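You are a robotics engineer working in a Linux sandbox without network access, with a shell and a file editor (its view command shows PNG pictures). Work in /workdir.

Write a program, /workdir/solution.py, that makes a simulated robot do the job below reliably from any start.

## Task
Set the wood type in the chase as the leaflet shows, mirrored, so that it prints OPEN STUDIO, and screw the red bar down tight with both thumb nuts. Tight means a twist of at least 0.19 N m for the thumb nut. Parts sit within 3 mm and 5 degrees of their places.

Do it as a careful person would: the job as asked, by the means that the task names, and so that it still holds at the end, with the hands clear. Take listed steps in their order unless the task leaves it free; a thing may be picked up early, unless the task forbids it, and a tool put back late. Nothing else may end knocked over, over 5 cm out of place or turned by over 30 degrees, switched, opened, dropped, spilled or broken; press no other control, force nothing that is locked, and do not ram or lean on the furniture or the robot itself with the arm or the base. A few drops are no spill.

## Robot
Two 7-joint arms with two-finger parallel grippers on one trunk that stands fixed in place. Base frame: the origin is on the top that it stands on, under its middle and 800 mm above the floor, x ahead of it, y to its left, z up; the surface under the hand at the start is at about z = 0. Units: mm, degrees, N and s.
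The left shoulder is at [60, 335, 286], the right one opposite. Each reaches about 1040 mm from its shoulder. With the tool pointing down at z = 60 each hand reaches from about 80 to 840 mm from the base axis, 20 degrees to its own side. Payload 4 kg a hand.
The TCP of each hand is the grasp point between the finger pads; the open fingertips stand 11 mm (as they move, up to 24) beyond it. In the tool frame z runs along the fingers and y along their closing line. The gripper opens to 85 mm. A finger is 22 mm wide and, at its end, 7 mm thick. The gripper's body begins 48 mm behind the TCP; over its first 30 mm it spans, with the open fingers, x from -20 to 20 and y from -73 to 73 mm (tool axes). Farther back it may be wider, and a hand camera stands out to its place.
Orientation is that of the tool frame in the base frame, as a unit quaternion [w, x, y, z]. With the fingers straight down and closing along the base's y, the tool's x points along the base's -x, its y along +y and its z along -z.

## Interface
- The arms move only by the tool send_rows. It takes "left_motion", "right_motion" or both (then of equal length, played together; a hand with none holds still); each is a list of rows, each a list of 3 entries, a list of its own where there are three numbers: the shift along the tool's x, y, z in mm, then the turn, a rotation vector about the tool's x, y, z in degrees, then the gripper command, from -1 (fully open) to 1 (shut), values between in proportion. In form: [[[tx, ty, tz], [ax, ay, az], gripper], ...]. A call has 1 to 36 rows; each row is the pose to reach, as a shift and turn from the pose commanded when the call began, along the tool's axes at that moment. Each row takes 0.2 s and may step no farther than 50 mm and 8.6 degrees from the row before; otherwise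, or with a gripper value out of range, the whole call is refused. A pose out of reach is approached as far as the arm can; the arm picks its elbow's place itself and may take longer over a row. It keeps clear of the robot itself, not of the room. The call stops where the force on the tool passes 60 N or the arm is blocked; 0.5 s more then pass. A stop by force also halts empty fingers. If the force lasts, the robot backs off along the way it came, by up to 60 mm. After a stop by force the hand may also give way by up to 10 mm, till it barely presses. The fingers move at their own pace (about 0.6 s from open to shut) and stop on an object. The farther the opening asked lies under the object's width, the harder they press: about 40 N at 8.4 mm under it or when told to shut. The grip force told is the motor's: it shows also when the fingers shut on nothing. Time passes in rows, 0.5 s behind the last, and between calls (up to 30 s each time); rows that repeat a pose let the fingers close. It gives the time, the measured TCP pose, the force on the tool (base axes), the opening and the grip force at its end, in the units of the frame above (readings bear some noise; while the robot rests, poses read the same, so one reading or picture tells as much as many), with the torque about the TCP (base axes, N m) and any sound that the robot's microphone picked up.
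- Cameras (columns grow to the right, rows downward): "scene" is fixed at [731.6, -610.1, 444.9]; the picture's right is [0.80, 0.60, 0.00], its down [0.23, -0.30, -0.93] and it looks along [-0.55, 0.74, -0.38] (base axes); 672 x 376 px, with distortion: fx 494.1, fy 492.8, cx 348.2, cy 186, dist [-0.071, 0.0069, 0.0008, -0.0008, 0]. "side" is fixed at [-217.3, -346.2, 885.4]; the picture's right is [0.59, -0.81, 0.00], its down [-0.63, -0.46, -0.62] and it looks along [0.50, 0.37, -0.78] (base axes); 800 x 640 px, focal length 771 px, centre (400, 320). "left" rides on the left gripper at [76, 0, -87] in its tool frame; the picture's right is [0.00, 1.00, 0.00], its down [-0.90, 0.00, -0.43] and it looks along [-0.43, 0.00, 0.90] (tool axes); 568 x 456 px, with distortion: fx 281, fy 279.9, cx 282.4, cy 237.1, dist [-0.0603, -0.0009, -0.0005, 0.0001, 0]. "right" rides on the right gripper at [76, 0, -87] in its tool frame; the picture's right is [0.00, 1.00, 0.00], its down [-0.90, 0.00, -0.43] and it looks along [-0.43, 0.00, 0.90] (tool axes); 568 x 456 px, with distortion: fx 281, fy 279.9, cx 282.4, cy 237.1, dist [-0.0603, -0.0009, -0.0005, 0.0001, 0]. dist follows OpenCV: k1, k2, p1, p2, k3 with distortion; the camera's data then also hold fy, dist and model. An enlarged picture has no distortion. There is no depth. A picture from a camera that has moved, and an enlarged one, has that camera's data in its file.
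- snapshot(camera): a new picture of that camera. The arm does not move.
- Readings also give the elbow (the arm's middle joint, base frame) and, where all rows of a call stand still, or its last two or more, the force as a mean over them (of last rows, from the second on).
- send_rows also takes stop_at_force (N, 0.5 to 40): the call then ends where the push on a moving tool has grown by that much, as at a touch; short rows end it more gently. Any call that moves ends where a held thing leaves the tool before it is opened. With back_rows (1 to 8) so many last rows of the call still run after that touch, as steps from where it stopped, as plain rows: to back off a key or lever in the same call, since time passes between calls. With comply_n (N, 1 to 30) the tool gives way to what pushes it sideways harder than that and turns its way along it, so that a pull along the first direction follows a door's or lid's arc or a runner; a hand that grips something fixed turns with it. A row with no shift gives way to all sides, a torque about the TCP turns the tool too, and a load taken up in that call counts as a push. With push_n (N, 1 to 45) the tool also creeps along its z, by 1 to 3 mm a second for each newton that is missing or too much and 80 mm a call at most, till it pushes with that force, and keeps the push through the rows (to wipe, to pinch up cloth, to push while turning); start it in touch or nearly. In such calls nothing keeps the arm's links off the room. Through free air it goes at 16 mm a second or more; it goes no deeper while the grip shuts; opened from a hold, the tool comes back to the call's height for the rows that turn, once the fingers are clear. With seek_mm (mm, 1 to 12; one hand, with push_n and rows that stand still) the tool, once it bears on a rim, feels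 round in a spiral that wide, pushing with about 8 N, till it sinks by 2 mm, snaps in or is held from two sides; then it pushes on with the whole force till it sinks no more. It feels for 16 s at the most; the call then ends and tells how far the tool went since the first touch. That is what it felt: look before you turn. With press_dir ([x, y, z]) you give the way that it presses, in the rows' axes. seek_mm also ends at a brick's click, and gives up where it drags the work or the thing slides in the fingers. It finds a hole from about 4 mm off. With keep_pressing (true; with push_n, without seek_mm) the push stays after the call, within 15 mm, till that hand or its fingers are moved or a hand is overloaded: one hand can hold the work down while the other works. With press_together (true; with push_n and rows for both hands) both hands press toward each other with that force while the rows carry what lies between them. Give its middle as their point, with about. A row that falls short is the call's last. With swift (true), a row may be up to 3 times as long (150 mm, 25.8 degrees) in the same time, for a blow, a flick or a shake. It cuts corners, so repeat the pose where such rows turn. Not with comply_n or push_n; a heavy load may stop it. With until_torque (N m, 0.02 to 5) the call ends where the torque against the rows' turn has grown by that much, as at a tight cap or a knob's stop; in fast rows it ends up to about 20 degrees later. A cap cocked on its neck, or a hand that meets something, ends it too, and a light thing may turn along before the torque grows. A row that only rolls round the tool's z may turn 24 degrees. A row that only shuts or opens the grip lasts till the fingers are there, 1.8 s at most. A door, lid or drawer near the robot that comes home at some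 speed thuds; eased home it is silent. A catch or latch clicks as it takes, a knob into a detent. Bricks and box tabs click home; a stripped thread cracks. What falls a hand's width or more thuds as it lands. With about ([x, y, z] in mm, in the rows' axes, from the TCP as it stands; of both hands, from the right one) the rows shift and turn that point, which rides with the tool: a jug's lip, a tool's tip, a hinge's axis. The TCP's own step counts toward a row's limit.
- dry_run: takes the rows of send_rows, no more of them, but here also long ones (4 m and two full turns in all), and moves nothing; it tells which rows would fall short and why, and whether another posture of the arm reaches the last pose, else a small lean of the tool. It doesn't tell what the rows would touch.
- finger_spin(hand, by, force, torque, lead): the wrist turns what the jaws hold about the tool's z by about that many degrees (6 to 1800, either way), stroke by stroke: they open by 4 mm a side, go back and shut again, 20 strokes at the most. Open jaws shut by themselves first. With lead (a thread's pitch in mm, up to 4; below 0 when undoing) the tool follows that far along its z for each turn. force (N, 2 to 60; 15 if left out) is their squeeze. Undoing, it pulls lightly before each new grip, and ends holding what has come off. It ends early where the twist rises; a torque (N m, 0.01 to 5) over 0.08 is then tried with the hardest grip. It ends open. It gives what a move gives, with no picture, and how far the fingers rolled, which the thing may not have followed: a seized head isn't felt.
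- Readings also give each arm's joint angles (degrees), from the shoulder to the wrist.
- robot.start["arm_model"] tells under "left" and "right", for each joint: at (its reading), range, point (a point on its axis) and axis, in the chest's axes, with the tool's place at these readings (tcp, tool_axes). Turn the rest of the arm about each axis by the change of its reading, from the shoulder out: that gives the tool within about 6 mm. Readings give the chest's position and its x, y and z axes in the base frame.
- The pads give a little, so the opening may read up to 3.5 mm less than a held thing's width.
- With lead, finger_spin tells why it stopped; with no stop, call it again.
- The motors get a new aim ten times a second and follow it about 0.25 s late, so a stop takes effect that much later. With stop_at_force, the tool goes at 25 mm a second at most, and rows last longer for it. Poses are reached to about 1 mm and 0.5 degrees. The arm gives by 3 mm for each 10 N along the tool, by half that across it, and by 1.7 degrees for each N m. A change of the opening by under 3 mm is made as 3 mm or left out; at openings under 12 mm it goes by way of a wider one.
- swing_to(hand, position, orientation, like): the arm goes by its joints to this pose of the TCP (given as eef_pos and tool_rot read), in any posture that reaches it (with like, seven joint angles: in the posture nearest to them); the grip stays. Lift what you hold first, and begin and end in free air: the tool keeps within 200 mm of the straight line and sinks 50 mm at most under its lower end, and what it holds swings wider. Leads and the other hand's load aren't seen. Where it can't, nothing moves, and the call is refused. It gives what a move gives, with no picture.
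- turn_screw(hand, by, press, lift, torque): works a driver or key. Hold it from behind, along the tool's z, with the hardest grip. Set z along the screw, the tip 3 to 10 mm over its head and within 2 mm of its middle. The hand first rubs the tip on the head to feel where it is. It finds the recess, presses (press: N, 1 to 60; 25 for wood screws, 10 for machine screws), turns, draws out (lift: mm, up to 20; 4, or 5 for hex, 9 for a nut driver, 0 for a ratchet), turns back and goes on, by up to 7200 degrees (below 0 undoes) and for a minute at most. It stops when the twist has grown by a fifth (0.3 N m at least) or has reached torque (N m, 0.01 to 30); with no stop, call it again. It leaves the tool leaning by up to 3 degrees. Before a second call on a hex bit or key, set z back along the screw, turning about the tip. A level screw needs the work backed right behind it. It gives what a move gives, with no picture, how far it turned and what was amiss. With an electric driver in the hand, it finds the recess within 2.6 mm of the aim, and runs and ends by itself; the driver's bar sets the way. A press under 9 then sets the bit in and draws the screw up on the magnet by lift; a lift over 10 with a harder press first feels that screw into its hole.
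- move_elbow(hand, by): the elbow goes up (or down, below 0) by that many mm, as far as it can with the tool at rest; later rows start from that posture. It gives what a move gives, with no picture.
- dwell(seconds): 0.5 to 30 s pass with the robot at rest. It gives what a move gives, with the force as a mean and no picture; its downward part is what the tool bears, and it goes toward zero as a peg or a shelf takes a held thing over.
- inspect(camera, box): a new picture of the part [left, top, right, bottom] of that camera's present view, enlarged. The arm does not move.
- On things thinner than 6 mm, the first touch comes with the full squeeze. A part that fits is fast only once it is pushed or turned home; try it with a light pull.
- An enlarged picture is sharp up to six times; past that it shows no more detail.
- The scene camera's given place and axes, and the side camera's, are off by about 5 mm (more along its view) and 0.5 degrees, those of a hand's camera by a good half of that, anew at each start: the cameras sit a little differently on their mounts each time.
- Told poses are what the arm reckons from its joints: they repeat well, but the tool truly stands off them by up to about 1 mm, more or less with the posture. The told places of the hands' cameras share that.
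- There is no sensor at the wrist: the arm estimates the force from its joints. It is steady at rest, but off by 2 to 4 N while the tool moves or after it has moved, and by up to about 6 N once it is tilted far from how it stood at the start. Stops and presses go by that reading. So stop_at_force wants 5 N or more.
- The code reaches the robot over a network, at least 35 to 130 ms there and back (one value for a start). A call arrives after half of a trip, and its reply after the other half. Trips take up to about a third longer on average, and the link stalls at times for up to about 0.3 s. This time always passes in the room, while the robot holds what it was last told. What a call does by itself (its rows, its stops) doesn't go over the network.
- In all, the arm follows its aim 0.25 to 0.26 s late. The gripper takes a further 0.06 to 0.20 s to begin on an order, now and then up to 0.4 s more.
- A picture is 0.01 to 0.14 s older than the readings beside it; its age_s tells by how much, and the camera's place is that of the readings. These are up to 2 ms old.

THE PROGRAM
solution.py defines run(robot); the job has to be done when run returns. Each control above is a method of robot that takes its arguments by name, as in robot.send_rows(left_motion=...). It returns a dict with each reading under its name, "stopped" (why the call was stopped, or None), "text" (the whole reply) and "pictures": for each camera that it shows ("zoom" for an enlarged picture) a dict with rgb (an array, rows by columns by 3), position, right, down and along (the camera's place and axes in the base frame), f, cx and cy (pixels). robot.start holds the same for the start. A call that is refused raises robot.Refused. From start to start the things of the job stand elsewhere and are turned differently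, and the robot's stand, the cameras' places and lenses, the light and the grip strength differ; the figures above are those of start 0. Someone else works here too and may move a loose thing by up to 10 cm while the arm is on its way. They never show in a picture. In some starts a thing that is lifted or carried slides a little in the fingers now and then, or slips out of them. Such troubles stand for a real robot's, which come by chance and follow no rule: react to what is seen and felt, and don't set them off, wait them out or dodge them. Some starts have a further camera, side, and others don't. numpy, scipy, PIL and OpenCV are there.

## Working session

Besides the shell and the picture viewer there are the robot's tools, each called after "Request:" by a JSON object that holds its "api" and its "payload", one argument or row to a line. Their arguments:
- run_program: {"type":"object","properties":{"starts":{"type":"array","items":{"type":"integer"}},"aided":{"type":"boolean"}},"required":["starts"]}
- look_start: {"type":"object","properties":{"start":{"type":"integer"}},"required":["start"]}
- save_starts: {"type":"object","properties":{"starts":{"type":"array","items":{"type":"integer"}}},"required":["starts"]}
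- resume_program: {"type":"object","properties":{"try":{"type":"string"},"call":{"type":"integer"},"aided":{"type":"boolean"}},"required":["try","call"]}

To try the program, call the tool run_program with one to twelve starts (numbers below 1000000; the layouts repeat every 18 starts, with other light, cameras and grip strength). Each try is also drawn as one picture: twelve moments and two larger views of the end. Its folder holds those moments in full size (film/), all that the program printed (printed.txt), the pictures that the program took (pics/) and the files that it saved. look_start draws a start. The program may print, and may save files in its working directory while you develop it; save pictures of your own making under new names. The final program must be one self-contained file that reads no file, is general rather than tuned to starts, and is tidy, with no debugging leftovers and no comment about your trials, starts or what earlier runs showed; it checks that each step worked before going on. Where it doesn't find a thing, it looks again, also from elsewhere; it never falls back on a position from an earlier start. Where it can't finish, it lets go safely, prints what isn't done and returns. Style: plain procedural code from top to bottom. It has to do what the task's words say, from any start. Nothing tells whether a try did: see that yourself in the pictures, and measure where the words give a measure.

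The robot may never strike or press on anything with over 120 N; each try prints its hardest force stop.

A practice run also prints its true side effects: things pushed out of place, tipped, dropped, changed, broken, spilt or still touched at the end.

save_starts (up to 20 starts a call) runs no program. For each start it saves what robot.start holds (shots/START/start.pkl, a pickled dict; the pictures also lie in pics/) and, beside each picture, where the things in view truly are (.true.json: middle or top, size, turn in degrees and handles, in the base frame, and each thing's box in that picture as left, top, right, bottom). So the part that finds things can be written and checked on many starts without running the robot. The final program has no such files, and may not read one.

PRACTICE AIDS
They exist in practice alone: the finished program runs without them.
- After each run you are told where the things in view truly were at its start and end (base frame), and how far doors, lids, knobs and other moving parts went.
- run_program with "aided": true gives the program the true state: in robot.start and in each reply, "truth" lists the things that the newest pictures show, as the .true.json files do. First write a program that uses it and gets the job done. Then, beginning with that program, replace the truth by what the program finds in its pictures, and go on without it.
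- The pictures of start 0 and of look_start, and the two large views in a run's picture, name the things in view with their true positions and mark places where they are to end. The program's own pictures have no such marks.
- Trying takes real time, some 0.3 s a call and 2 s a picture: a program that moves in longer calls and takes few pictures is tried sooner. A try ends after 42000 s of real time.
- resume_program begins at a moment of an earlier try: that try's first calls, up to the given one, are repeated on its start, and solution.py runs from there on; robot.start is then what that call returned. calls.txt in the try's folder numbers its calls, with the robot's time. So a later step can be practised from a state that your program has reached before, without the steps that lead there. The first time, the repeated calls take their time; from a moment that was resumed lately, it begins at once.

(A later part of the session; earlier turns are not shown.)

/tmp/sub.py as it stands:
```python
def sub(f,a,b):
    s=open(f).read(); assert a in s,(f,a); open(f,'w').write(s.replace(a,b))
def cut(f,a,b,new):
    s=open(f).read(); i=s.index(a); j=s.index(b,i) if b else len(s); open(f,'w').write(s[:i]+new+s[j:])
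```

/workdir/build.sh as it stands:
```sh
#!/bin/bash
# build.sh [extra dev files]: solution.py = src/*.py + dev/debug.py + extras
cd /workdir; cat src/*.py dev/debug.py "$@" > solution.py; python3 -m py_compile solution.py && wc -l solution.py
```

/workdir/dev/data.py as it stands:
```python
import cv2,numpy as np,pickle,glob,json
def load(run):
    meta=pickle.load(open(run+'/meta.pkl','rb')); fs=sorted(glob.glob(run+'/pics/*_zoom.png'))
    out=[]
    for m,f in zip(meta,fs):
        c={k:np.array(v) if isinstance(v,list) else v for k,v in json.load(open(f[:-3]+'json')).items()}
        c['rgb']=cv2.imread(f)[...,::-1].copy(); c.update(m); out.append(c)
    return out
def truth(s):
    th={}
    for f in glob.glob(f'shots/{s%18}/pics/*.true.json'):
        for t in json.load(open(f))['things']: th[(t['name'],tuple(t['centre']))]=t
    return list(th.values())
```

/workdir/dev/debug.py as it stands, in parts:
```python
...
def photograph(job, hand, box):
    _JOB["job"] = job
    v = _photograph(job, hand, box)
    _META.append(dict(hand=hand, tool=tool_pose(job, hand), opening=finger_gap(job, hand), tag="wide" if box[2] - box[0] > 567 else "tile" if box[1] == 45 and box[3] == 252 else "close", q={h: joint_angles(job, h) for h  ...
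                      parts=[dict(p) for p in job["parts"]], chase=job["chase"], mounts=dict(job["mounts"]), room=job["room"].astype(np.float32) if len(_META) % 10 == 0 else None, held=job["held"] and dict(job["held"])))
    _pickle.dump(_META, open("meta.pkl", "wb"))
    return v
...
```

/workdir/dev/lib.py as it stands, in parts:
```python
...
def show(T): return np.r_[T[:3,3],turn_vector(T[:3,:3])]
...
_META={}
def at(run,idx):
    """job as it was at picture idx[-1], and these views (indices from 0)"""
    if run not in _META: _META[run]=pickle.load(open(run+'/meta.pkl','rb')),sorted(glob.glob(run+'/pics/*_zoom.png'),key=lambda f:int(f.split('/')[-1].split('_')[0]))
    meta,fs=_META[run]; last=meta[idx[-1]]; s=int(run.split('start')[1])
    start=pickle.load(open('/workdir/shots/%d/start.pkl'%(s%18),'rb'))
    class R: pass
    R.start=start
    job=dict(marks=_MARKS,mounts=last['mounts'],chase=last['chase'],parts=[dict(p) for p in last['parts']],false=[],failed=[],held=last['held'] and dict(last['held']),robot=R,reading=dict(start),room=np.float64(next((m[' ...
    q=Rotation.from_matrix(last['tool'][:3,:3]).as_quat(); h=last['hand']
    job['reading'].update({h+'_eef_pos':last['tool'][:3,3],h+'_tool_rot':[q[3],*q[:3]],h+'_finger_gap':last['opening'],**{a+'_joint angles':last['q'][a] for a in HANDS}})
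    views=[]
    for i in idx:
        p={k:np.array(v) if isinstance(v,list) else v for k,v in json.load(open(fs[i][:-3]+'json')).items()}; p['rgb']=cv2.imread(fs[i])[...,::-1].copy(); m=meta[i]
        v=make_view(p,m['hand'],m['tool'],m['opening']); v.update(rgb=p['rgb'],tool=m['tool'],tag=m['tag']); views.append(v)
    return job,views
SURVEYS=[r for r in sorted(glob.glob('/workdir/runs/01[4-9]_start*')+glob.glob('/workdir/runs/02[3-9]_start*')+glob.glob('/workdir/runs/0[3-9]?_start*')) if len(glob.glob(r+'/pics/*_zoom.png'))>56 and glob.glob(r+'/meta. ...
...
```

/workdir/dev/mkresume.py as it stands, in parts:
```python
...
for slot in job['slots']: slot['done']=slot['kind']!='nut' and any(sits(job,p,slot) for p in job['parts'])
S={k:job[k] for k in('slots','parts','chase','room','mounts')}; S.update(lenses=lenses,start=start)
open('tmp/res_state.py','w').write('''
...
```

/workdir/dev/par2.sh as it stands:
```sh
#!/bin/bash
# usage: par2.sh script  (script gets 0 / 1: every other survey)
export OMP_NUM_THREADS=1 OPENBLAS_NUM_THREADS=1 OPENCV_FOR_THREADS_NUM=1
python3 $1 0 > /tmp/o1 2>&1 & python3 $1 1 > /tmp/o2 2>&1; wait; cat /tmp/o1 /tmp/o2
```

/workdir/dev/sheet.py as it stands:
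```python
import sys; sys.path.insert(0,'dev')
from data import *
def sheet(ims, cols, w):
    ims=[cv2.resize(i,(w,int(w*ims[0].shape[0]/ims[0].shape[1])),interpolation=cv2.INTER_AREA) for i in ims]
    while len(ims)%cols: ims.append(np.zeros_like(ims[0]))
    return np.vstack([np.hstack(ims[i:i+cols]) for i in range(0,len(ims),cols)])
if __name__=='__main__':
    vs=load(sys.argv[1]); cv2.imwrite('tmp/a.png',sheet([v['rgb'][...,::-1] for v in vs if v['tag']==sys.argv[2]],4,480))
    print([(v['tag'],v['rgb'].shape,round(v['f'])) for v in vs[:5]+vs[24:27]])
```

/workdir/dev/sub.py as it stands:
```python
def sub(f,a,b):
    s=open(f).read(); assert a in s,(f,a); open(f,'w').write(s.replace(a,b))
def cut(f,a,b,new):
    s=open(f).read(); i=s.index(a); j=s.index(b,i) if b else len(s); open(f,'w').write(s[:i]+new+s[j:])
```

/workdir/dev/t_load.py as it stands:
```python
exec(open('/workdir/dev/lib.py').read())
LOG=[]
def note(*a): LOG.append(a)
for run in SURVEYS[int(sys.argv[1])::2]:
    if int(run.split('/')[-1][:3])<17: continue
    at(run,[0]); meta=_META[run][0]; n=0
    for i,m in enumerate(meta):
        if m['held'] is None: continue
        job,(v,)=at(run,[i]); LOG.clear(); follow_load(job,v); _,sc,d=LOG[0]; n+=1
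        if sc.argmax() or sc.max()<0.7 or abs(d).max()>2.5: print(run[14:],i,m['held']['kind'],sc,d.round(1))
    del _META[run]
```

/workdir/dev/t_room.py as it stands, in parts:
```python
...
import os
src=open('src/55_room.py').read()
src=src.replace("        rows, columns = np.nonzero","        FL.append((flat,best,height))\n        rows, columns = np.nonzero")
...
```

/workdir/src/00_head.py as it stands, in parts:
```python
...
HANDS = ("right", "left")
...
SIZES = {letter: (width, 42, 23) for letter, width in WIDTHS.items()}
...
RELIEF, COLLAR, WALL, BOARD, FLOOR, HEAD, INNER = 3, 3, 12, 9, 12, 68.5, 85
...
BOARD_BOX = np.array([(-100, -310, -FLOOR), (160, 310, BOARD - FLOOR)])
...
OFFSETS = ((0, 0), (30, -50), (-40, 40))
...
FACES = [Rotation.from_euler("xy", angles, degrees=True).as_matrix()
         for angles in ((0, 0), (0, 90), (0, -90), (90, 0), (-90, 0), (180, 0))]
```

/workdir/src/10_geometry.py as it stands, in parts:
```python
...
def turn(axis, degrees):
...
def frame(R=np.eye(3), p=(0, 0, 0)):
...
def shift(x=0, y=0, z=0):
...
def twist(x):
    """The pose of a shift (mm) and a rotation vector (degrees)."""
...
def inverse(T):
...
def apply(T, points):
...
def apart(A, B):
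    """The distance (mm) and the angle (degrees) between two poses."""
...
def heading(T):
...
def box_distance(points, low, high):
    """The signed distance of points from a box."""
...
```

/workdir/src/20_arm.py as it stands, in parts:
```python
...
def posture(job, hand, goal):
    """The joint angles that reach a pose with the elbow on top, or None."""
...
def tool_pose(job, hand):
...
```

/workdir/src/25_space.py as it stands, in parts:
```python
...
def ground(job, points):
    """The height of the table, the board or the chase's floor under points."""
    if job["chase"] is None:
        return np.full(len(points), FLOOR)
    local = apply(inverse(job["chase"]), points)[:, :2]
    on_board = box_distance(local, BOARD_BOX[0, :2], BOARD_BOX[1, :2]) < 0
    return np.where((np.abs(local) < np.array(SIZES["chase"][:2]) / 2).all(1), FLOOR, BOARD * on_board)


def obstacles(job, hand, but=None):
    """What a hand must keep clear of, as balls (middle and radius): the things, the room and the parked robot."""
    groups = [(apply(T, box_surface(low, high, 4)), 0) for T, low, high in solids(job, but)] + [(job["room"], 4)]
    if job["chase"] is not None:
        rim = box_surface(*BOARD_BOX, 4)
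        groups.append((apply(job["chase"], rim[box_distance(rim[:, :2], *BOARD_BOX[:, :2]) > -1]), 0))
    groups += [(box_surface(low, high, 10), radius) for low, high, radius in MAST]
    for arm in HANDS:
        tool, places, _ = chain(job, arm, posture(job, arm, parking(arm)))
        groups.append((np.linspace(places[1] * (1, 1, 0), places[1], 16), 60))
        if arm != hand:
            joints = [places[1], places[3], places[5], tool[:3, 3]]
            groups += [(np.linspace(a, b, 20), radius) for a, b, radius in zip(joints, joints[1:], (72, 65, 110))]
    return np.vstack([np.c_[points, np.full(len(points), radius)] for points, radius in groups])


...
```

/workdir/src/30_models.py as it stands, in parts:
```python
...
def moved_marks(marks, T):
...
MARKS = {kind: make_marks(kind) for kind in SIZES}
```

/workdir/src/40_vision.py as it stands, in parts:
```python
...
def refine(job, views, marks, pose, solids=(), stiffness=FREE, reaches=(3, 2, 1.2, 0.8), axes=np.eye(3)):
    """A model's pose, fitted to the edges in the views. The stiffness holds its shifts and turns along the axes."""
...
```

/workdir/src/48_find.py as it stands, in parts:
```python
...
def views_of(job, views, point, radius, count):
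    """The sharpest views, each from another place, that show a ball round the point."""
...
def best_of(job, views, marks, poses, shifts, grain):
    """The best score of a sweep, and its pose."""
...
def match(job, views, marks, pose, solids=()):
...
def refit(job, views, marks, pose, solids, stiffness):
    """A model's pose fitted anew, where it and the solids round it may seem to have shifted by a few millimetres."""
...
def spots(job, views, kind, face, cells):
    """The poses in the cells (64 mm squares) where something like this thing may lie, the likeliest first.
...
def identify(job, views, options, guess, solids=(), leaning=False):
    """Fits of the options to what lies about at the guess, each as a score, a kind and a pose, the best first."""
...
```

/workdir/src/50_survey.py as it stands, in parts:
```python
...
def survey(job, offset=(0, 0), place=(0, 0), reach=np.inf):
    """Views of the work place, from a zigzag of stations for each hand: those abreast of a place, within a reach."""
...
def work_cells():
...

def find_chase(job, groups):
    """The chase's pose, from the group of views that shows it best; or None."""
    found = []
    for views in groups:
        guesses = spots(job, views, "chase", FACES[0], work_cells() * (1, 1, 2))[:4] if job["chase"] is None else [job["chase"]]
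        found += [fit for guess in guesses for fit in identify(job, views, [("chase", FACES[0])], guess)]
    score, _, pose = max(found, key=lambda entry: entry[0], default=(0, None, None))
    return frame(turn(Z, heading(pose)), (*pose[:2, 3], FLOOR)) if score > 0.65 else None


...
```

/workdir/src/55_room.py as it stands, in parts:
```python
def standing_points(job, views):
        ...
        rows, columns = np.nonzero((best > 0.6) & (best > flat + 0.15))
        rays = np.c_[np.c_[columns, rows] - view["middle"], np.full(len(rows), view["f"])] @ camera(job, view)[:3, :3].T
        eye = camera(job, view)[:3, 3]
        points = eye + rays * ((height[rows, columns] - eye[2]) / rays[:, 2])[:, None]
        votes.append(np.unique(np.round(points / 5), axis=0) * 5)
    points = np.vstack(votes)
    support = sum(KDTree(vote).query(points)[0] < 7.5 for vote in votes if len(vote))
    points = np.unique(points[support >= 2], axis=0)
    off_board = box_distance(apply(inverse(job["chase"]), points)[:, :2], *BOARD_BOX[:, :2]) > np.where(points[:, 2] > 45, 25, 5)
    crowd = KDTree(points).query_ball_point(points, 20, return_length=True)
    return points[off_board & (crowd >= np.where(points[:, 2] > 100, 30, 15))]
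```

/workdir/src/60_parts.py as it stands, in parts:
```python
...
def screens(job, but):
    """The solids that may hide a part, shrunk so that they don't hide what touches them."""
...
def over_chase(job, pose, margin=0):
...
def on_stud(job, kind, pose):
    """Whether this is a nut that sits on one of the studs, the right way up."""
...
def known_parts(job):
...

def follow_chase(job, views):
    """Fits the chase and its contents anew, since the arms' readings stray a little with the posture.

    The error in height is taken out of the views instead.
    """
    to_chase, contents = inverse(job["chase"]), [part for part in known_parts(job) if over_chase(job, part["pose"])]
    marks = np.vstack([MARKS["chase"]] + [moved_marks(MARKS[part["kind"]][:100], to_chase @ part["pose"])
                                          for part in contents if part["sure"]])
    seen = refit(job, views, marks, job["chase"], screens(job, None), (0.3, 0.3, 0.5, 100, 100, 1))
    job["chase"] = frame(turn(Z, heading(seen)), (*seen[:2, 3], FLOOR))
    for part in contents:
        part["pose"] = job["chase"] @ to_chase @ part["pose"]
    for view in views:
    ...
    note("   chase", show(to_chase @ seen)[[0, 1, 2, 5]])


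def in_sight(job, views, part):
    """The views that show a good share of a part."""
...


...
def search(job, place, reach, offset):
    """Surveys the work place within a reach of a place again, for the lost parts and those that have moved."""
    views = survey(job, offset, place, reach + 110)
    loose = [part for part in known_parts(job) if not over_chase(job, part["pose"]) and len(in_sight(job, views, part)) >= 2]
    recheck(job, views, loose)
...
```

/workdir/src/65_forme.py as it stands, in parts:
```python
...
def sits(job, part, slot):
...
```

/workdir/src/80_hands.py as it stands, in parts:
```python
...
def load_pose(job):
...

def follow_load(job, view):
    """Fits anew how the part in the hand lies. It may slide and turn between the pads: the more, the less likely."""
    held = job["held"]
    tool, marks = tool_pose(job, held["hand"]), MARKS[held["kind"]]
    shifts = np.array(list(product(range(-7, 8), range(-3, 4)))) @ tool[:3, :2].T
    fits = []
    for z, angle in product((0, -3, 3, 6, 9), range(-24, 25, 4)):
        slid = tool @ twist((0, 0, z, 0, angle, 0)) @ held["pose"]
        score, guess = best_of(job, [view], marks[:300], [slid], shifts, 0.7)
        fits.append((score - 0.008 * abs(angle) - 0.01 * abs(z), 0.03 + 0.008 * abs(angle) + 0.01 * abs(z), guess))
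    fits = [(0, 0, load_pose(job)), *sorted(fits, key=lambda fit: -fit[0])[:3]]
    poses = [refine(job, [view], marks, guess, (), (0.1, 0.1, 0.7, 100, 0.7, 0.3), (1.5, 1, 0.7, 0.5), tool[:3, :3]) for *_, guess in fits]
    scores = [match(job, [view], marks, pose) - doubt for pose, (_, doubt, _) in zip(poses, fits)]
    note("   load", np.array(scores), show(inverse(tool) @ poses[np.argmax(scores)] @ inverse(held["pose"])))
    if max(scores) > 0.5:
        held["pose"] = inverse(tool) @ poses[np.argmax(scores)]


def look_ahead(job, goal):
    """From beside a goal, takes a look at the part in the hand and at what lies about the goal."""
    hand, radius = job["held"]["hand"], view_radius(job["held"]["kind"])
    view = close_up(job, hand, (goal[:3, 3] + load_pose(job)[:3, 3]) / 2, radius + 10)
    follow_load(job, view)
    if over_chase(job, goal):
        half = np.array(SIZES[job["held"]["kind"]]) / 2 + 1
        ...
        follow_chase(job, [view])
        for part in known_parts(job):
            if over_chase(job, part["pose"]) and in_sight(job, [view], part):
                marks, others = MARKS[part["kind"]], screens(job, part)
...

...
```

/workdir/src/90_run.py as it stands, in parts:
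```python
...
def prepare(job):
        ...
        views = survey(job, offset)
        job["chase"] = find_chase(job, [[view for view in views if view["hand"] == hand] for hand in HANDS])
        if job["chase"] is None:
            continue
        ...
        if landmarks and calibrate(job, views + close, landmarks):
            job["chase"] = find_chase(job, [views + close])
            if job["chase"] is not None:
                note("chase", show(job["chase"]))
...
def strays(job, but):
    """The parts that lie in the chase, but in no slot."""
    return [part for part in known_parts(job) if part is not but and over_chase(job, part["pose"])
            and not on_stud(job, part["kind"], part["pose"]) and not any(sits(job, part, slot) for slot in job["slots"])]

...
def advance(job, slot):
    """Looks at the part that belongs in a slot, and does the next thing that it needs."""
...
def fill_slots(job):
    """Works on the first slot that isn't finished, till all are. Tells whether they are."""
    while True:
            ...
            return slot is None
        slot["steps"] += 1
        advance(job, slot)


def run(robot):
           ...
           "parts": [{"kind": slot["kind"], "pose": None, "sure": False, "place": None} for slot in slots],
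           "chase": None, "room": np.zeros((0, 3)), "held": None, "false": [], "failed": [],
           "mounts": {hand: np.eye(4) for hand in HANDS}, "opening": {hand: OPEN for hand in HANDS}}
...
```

```bash
cd /workdir && python3 - <<'E'
import sys; sys.path.insert(0,'dev')
from sub import *
cut('src/80_hands.py','def follow_load','def look_ahead','''def follow_load(job, view):
    """Fits anew how the part in the hand lies. It may slide and turn between the pads: the more, the less likely.

    Only edges count, since a face that is seen aslant takes on the colour of what it mirrors.
    """
    held = job["held"]
    tool, marks = tool_pose(job, held["hand"]), MARKS[held["kind"]]
    marks, shifts = marks[marks[:, 15] == 0], np.array(list(product(range(-7, 8), range(-3, 4)))) @ tool[:3, :2].T
    guesses = []
    for z, angle in product((0, -3, 3, 6, 9), range(-24, 25, 4)):
        doubt = 0.03 + 0.05 * bool(z or angle) + 0.006 * abs(angle) + 0.002 * abs(z)
        score, guess = best_of(job, [view], marks, [tool @ twist((0, 0, z, 0, angle, 0)) @ held["pose"]], shifts, 0.7)
        guesses.append((doubt - score, doubt, guess))
    fits = []
    for _, doubt, guess in [(0, 0, load_pose(job)), *sorted(guesses, key=lambda entry: entry[0])[:3]]:
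        pose = refine(job, [view], marks, guess, (), (0.1, 0.1, 0.7, 100, 0.7, 0.3), (1.5, 1, 0.7, 0.5), tool[:3, :3])
        fits.append((match(job, [view], marks, pose) - doubt, inverse(tool) @ pose))
    score, pose = max(fits, key=lambda fit: fit[0])
    note("   load", np.array([fit[0] for fit in fits]), show(pose @ inverse(held["pose"])))
    if score > 0.25:
        held["pose"] = pose


''')
E
sed -i 's/sc.max()<0.7/sc.max()<0.38/' dev/t_load.py; time dev/par2.sh dev/t_load.py
```

```text
017_start7 179 nut [0.32 0.27 0.2  0.29] [-0.  -0.2  0.  -0.   0.   0. ]
018_start34 73 spacer [0.4  0.44 0.25 0.36] [-1.  -0.5  0.   0.  -0.   0. ]
018_start38 66 O [0.3  0.42 0.35 0.31] [ 2.   0.7 -0.3  0.  -0.  -0.3]
018_start38 111 N [0.33 0.4  0.39 0.33] [ 0.9  0.4  0.   0.   0.  -0.1]
018_start33 90 E [0.23 0.44 0.37 0.29] [ 2.7 -1.3  0.  -0.   0.1  0.2]
018_start35 116 N [0.21 0.37 0.34 0.26] [-2.5  1.  -0.2 -0.  -0.1 -0.1]
018_start40 117 T [0.38 0.39 0.34 0.23] [ 0.8 -2.   0.  -0.  -0.  -0.4]
018_start40 121 T [0.34 0.41 0.36 0.26] [ 0.7 -1.8  0.1  0.  -0.1 -0. ]
018_start40 125 T [0.17 0.32 0.46 0.38] [-0.8  0.1  5.9 -0.  -0.  -0.2]
018_start40 147 I [0.33 0.32 0.2  0.24] [ 0.2  0.3  0.  -0.   0.   0.1]
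018_start40 153 D [0.35 0.37 0.41 0.38] [-0.4  0.7  3.2  0.   0.   0.2]
023_start36 70 O [0.41 0.42 0.32 0.28] [ 0.1  1.2 -0.1 -0.  -0.   0.3]
023_start36 156 O [0.36 0.43 0.31 0.27] [-0.9  1.6  0.  -0.   0.3 -0.1]
023_start36 160 O [0.32 0.42 0.26 0.24] [ 0.3  1.7  0.  -0.  -0.1 -0.3]
023_start36 198 I [0.46 0.5  0.43 0.42] [-0.5  2.4  0.  -0.   0.1  0.1]
023_start36 245 U [0.41 0.49 0.41 0.4 ] [-0.6  2.2 -0.1 -0.   0.1  0.1]
023_start36 251 bar [0.14 0.47 0.22 0.17] [-0.5  2.3  0.3 -0.   0.  -0. ]
023_start36 252 bar [0.26 0.23 0.26 0.16] [ 1.6  0.6 -3.2 -0.  -0.2  0. ]
023_start36 263 bar [0.14 0.48 0.32 0.21] [ 0.5  2.5  0.2 -0.  -0.2 -0.1]
023_start36 264 bar [0.25 0.22 0.25 0.15] [ 0.8  0.6 -3.1 -0.  -0.1 -0.1]
023_start36 300 nut [0.13 0.22 0.24 0.2 ] [-0.8  0.8  6.   0.  -0.  -0. ]
023_start39 96 E [0.29 0.48 0.41 0.26] [-2.6  0.8 -0.3  0.  -0.  -0. ]
023_start39 214 nut [0.21 0.35 0.22 0.31] [ 1.3 -0.2  0.  -0.  -0.  -0. ]
023_start39 221 nut [0.37 0.34 0.18 0.25] [-0.   0.6 -0.   0.  -0.   0. ]
023_start39 225 nut [0.2  0.26 0.2  0.19] [-2.7 -0.1 -0.  -0.  -0.  -0. ]
023_start39 234 nut [0.23 0.2  0.14 0.18] [-0.4  0.9 -0.  -0.  -0.   0. ]
023_start42 66 O [0.41 0.41 0.36 0.26] [-1.6 -0.5 -0.3 -0.  -0.2 -0.2]
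023_start42 86 E [0.2  0.47 0.43 0.27] [-1.7  1.3 -0.1 -0.   0.1 -0.1]
023_start42 112 T [0.45 0.49 0.43 0.34] [ 0.1  1.2 -0.2 -0.   0.2 -0.1]
real	0m10.084s
user	0m18.670s
sys	0m0.281s
```

```bash
cd /workdir && cat > /tmp/s.py <<'E'
exec(open('/workdir/dev/lib.py').read())
for run in SURVEYS[int(sys.argv[1])::2]:
    if int(run.split('/')[-1][:3])<18: continue
    at(run,[0]); meta=_META[run][0]; good,bad=[],[]
    for i,m in enumerate(meta):
        if m['held'] is None: continue
        job,(v,)=at(run,[i]); P=v['tool']@m['held']['pose']
        if not over_chase(job,P,30): continue
        half=np.array(SIZES[m['held']['kind']])/2+1; v['solids'].append((P,-half,half))
        for out,T in((good,np.eye(4)),(bad,shift(25,-35))):
            seen=refit(job,[v],MARKS['chase'],T@job['chase'],[(T@S,a,b) for S,a,b in screens(job,None)],(0.3,0.3,0.5,100,100,1))
            out.append(round(match(job,[v],MARKS['chase'],seen,screens(job,None) if out is good else []),2))
    print(run[14:],np.sort(good)[:6],np.sort(bad)[-4:])
    del _META[run]
E
dev/par2.sh /tmp/s.py
```

```text
018_start34 [0.77 0.79 0.88 0.88 0.89 0.91] [0.29 0.29 0.3  0.37]
018_start38 [0.76 0.77 0.86 0.87 0.87 0.89] [0.16 0.17 0.19 0.32]
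018_start50 [0.46 0.8  0.82 0.86 0.86 0.88] [0.23 0.29 0.29 0.35]
023_start37 [0.5  0.51 0.51 0.52 0.58 0.59] [0.31 0.32 0.34 0.4 ]
023_start41 [0.   0.   0.46 0.54 0.58 0.63] [0.21 0.23 0.25 0.28]
023_start44 [0.55 0.87 0.9  0.9  0.96 0.97] [0.16 0.17 0.22 0.26]
018_start33 [0.52 0.57 0.77 0.79 0.82 0.9 ] [0.34 0.35 0.38 0.45]
018_start35 [0.43 0.73 0.74 0.77 0.81 0.83] [0.3  0.33 0.38 0.38]
018_start40 [0.5  0.53 0.53 0.56 0.61 0.62] [0.19 0.2  0.24 0.25]
023_start36 [0.   0.   0.   0.   0.   0.33] [0.36 0.37 0.46 0.46]
023_start39 [0.5  0.52 0.64 0.73 0.76 0.77] [0.32 0.39 0.4  0.41]
023_start42 [0.55 0.65 0.67 0.68 0.69 0.7 ] [0.28 0.3  0.3  0.33]
```

```bash
cd /workdir && python3 - <<'E'
import sys; sys.path.insert(0,'dev')
from sub import *
cut('src/25_space.py','''    local = apply(inverse(job["chase"]), points)[:, :2]
    on_board''','def obstacles','''    on_board = box_distance(apply(inverse(job["board"]), points)[:, :2], *BOARD_BOX[:, :2]) < 0
    in_chase = (np.abs(apply(inverse(job["chase"]), points)[:, :2]) < np.array(SIZES["chase"][:2]) / 2).all(1)
    return np.where(in_chase, FLOOR, BOARD * on_board)


''')
sub('src/25_space.py','groups.append((apply(job["chase"], rim[','groups.append((apply(job["board"], rim[')
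sub('src/55_room.py','apply(inverse(job["chase"]), points)[:, :2], *BOARD_BOX','apply(inverse(job["board"]), points)[:, :2], *BOARD_BOX')
sub('src/90_run.py','''        job["chase"] = find_chase(job, [[view for view in views if view["hand"] == hand] for hand in HANDS])
''','''        job["chase"] = job["board"] = find_chase(job, [[view for view in views if view["hand"] == hand] for hand in HANDS])
''')
sub('src/90_run.py','''            job["chase"] = find_chase(job, [views + close])
''','''            job["chase"] = job["board"] = find_chase(job, [views + close], [job["chase"]])
''')
sub('src/90_run.py','''"chase": None, "room"''','''"chase": None, "board": None, "room"''')
cut('src/50_survey.py','def find_chase','    score, _, pose = max','''def find_chase(job, groups, guesses=()):
    """The chase's pose, from the group of views that shows it best, about the guesses or else anywhere; or None."""
    found = [fit for views in groups for guess in guesses or spots(job, views, "chase", FACES[0], work_cells() * (1, 1, 2))[:4]
             for fit in identify(job, views, [("chase", FACES[0])], guess)]
''')
cut('src/60_parts.py','def follow_chase','def in_sight','''def contents(job):
    return [part for part in known_parts(job) if over_chase(job, part["pose"])]


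def move_chase(job, pose):
    """Notes a new pose for the chase, and takes what lies in it along."""
    for part in contents(job):
        part["pose"] = pose @ inverse(job["chase"]) @ part["pose"]
    job["chase"] = pose


def follow_chase(job, views):
    """Fits the chase and its contents anew, since the arms' readings stray a little with the posture.

    The error in height is taken out of the views instead.
    """
    to_chase = inverse(job["chase"])
    marks = np.vstack([MARKS["chase"]] + [moved_marks(MARKS[part["kind"]][:100], to_chase @ part["pose"])
                                          for part in contents(job) if part["sure"]])
    seen = refit(job, views, marks, job["chase"], screens(job, None), (0.3, 0.3, 0.5, 100, 100, 1))
    move_chase(job, frame(turn(Z, heading(seen)), (*seen[:2, 3], FLOOR)))
    for view in views:
        view["told"] = shift(z=FLOOR - seen[2, 3]) @ view["told"]
    note("   chase", show(to_chase @ seen)[[0, 1, 2, 5]])


''')
sub('src/60_parts.py','''    """Surveys the work place within a reach of a place again, for the lost parts and those that have moved."""
    views = survey(job, offset, place, reach + 110)
''','''    """Surveys the work place within a reach of a place again, for the lost parts and for whatever has moved."""
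    views = survey(job, offset, place, reach + 110)
    chase = find_chase(job, [views])
    note("   refound", None if chase is None else show(inverse(job["chase"]) @ chase))
    if chase is not None and max(apart(chase, job["chase"])) > 4:
        move_chase(job, chase)
''')
sub('src/80_hands.py','''        for part in known_parts(job):
            if over_chase(job, part["pose"]) and in_sight(job, [view], part):''','''        for part in contents(job):
            if in_sight(job, [view], part):''')
sub('src/90_run.py','''    return [part for part in known_parts(job) if part is not but and over_chase(job, part["pose"])
            and not on_stud(job, part["kind"], part["pose"]) and not any(sits(job, part, slot) for slot in job["slots"])]''','''    return [part for part in contents(job) if part is not but and not on_stud(job, part["kind"], part["pose"])
            and not any(sits(job, part, slot) for slot in job["slots"])]''')
sub('src/90_run.py','''        slot["steps"] += 1
        advance(job, slot)''','''        slot["steps"] += 1
        if slot["steps"] % 9 == 0:
            search(job, job["chase"][:3, 3], 120, OFFSETS[slot["steps"] // 9])
        advance(job, slot)''')
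sub('src/90_run.py','''    """Works on the first slot that isn't finished, till all are. Tells whether they are."""''','''    """Works on the first slot that isn't finished, till all are, and takes stock where one is slow. Tells whether they are."""''')
sub('dev/lib.py',"chase=last['chase'],parts=[dict(p) for","chase=last['chase'],board=last.get('board',last['chase']),parts=[dict(p) for")
sub('dev/debug.py','chase=job["chase"],','chase=job["chase"], board=job["board"],')
sub('dev/mkresume.py',"'chase','room'","'chase','board','room'")
E
cat > /tmp/s.py <<'E'
exec(open('/workdir/dev/lib.py').read())
for run in ('runs/023_start39','runs/023_start36','runs/023_start41','runs/018_start40'):
    at(run,[0]); meta=_META[run][0]; groups=[]; cur=[]
    for i,m in enumerate(meta):
        if m['tag']!='close': cur.append(i)
        elif cur: groups.append(cur); cur=[]
    for g in groups[1:]:
        job,views=at(run,g); t=time.time(); c=find_chase(job,[views])
        print(run[5:],g[0],len(g),len(contents(job)),None if c is None else show(inverse(job['chase'])@c)[[0,1,5]],round(time.time()-t))
    del _META[run]
E
python3 /tmp/s.py; grep -n "" runs/023_start39/calls.txt | sed -n '1,3p' | cut -c1-200; awk '$0~/ 14[89][0-9]\.| 150[0-9]\./' runs/023_start39/calls.txt | cut -c1-100 | head -30
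```

```text
023_start39 154 1 13 None 0
023_start39 173 16 15 [ 0.38  0.26 -0.09] 3
023_start39 195 12 15 [-15.47  16.66  89.89] 2
023_start39 235 28 15 [0.85 1.59 0.06] 5
023_start36 97 24 4 [-0.04  0.05 -0.01] 4
023_start36 136 5 7 None 2
023_start36 228 2 12 None 1
023_start36 251 1 13 None 0
023_start36 263 1 13 None 0
023_start36 273 3 14 [2.05 0.36 0.07] 1
023_start36 301 28 15 [ 90.26  62.52 -60.52] 4
023_start36 334 28 14 [ 12.52   7.63 -35.51] 5
023_start41 103 12 6 None 2
023_start41 117 8 6 None 1
023_start41 127 8 6 None 1
023_start41 137 60 6 [0.48 0.07 0.01] 6
023_start41 200 4 7 None 1
023_start41 244 1 13 None 0
023_start41 246 1 14 None 0
023_start41 276 1 16 None 0
023_start41 278 1 16 [-0.04 -1.91 -0.93] 0
018_start40 103 5 7 [ 0.1   0.23 -0.02] 1
018_start40 165 3 14 None 1
018_start40 181 2 15 None 1
018_start40 185 40 15 [ 0.81 -0.11  0.31] 5
1:1 1.0 s send_rows
2:2 3.3 s send_rows
3:3 4.6 s move_elbow
821 1480.0 s send_rows
822 1482.7 s send_rows
823 1482.8 s inspect
824 1483.0 s inspect
825 1483.1 s inspect
826 1483.2 s inspect
827 1485.2 s send_rows
828 1485.3 s inspect
829 1485.4 s inspect
830 1485.6 s inspect
831 1485.7 s inspect
832 1487.8 s send_rows
833 1487.9 s inspect
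834 1488.0 s inspect
835 1488.2 s inspect
836 1488.3 s inspect
837 1490.2 s send_rows
838 1490.3 s inspect
839 1490.5 s inspect
840 1490.6 s inspect
841 1490.8 s inspect
842 1504.8 s send_rows
843 1504.9 s inspect
844 1506.5 s send_rows
845 1506.7 s inspect
```

Request:
{"api": "save_starts", "payload": {
  "starts": [39]
}}

```text
shots/39: start.pkl, pics/000_scene.true.json, pics/000_right.true.json, pics/000_left.true.json, pics/000_side.true.json
```

```bash
cd /workdir && cat > /tmp/s.py <<'E'
exec(open('/workdir/dev/lib.py').read())
for run,a,n in (('runs/023_start39',173,16),('runs/023_start39',195,12),('runs/023_start39',235,28),('runs/023_start36',301,28),('runs/023_start36',334,28),('runs/023_start41',137,60),('runs/018_start40',185,40)):
    job,views=at(run,list(range(a,a+n))); c=find_chase(job,[views]); out=[]
    for P in (c,job['chase']):
        vs=views_of(job,views,P[:3,3],40,5); out.append((len(vs),round(match(job,vs,MARKS['chase'],P),2) if vs else None))
    f=identify(job,views,[('chase',FACES[0])],job['chase'])
    print(run[5:],a,show(inverse(job['chase'])@c)[[0,1,5]],out,[(round(s,2),show(inverse(job['chase'])@p)[[0,1,5]]) for s,_,p in f[:1]])
E
python3 /tmp/s.py
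```

```text
023_start39 173 [ 0.38  0.26 -0.09] [(2, np.float32(0.9)), (2, np.float32(0.88))] [(np.float32(0.9), array([ 0.39,  0.25, -0.1 ]))]
023_start39 195 [-15.47  16.66  89.89] [(1, np.float32(0.68)), (1, np.float32(0.88))] [(np.float32(0.91), array([ 0.56,  0.12, -0.11]))]
023_start39 235 [0.85 1.59 0.06] [(5, np.float32(0.89)), (5, np.float32(0.76))] [(np.float32(0.89), array([0.85, 1.59, 0.06]))]
023_start36 301 [ 90.26  62.52 -60.52] [(4, np.float32(0.86)), (5, np.float32(0.13))] [(np.float32(0.13), array([ 12.09,  11.78, -10.41]))]
023_start36 334 [ 12.52   7.63 -35.51] [(5, np.float32(0.78)), (5, np.float32(0.3))] [(np.float32(0.31), array([ 5.7 , -5.47, -1.06]))]
023_start41 137 [0.48 0.07 0.01] [(5, np.float32(0.87)), (5, np.float32(0.87))] [(np.float32(0.87), array([0.5 , 0.52, 0.16]))]
018_start40 185 [ 0.81 -0.11  0.31] [(5, np.float32(0.78)), (5, np.float32(0.78))] [(np.float32(0.8), array([ 0.51, -0.8 , -0.  ]))]
```

```bash
cd /workdir && wc -l src/*.py dev/debug.py
```

```text
   54 src/00_head.py
   63 src/10_geometry.py
   84 src/20_arm.py
  172 src/25_space.py
  110 src/30_models.py
  110 src/40_vision.py
   72 src/45_search.py
  129 src/48_find.py
  107 src/50_survey.py
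   37 src/55_room.py
  239 src/60_parts.py
   57 src/65_forme.py
  152 src/70_plan.py
  288 src/80_hands.py
  130 src/90_run.py
   29 dev/debug.py
 1833 total
```

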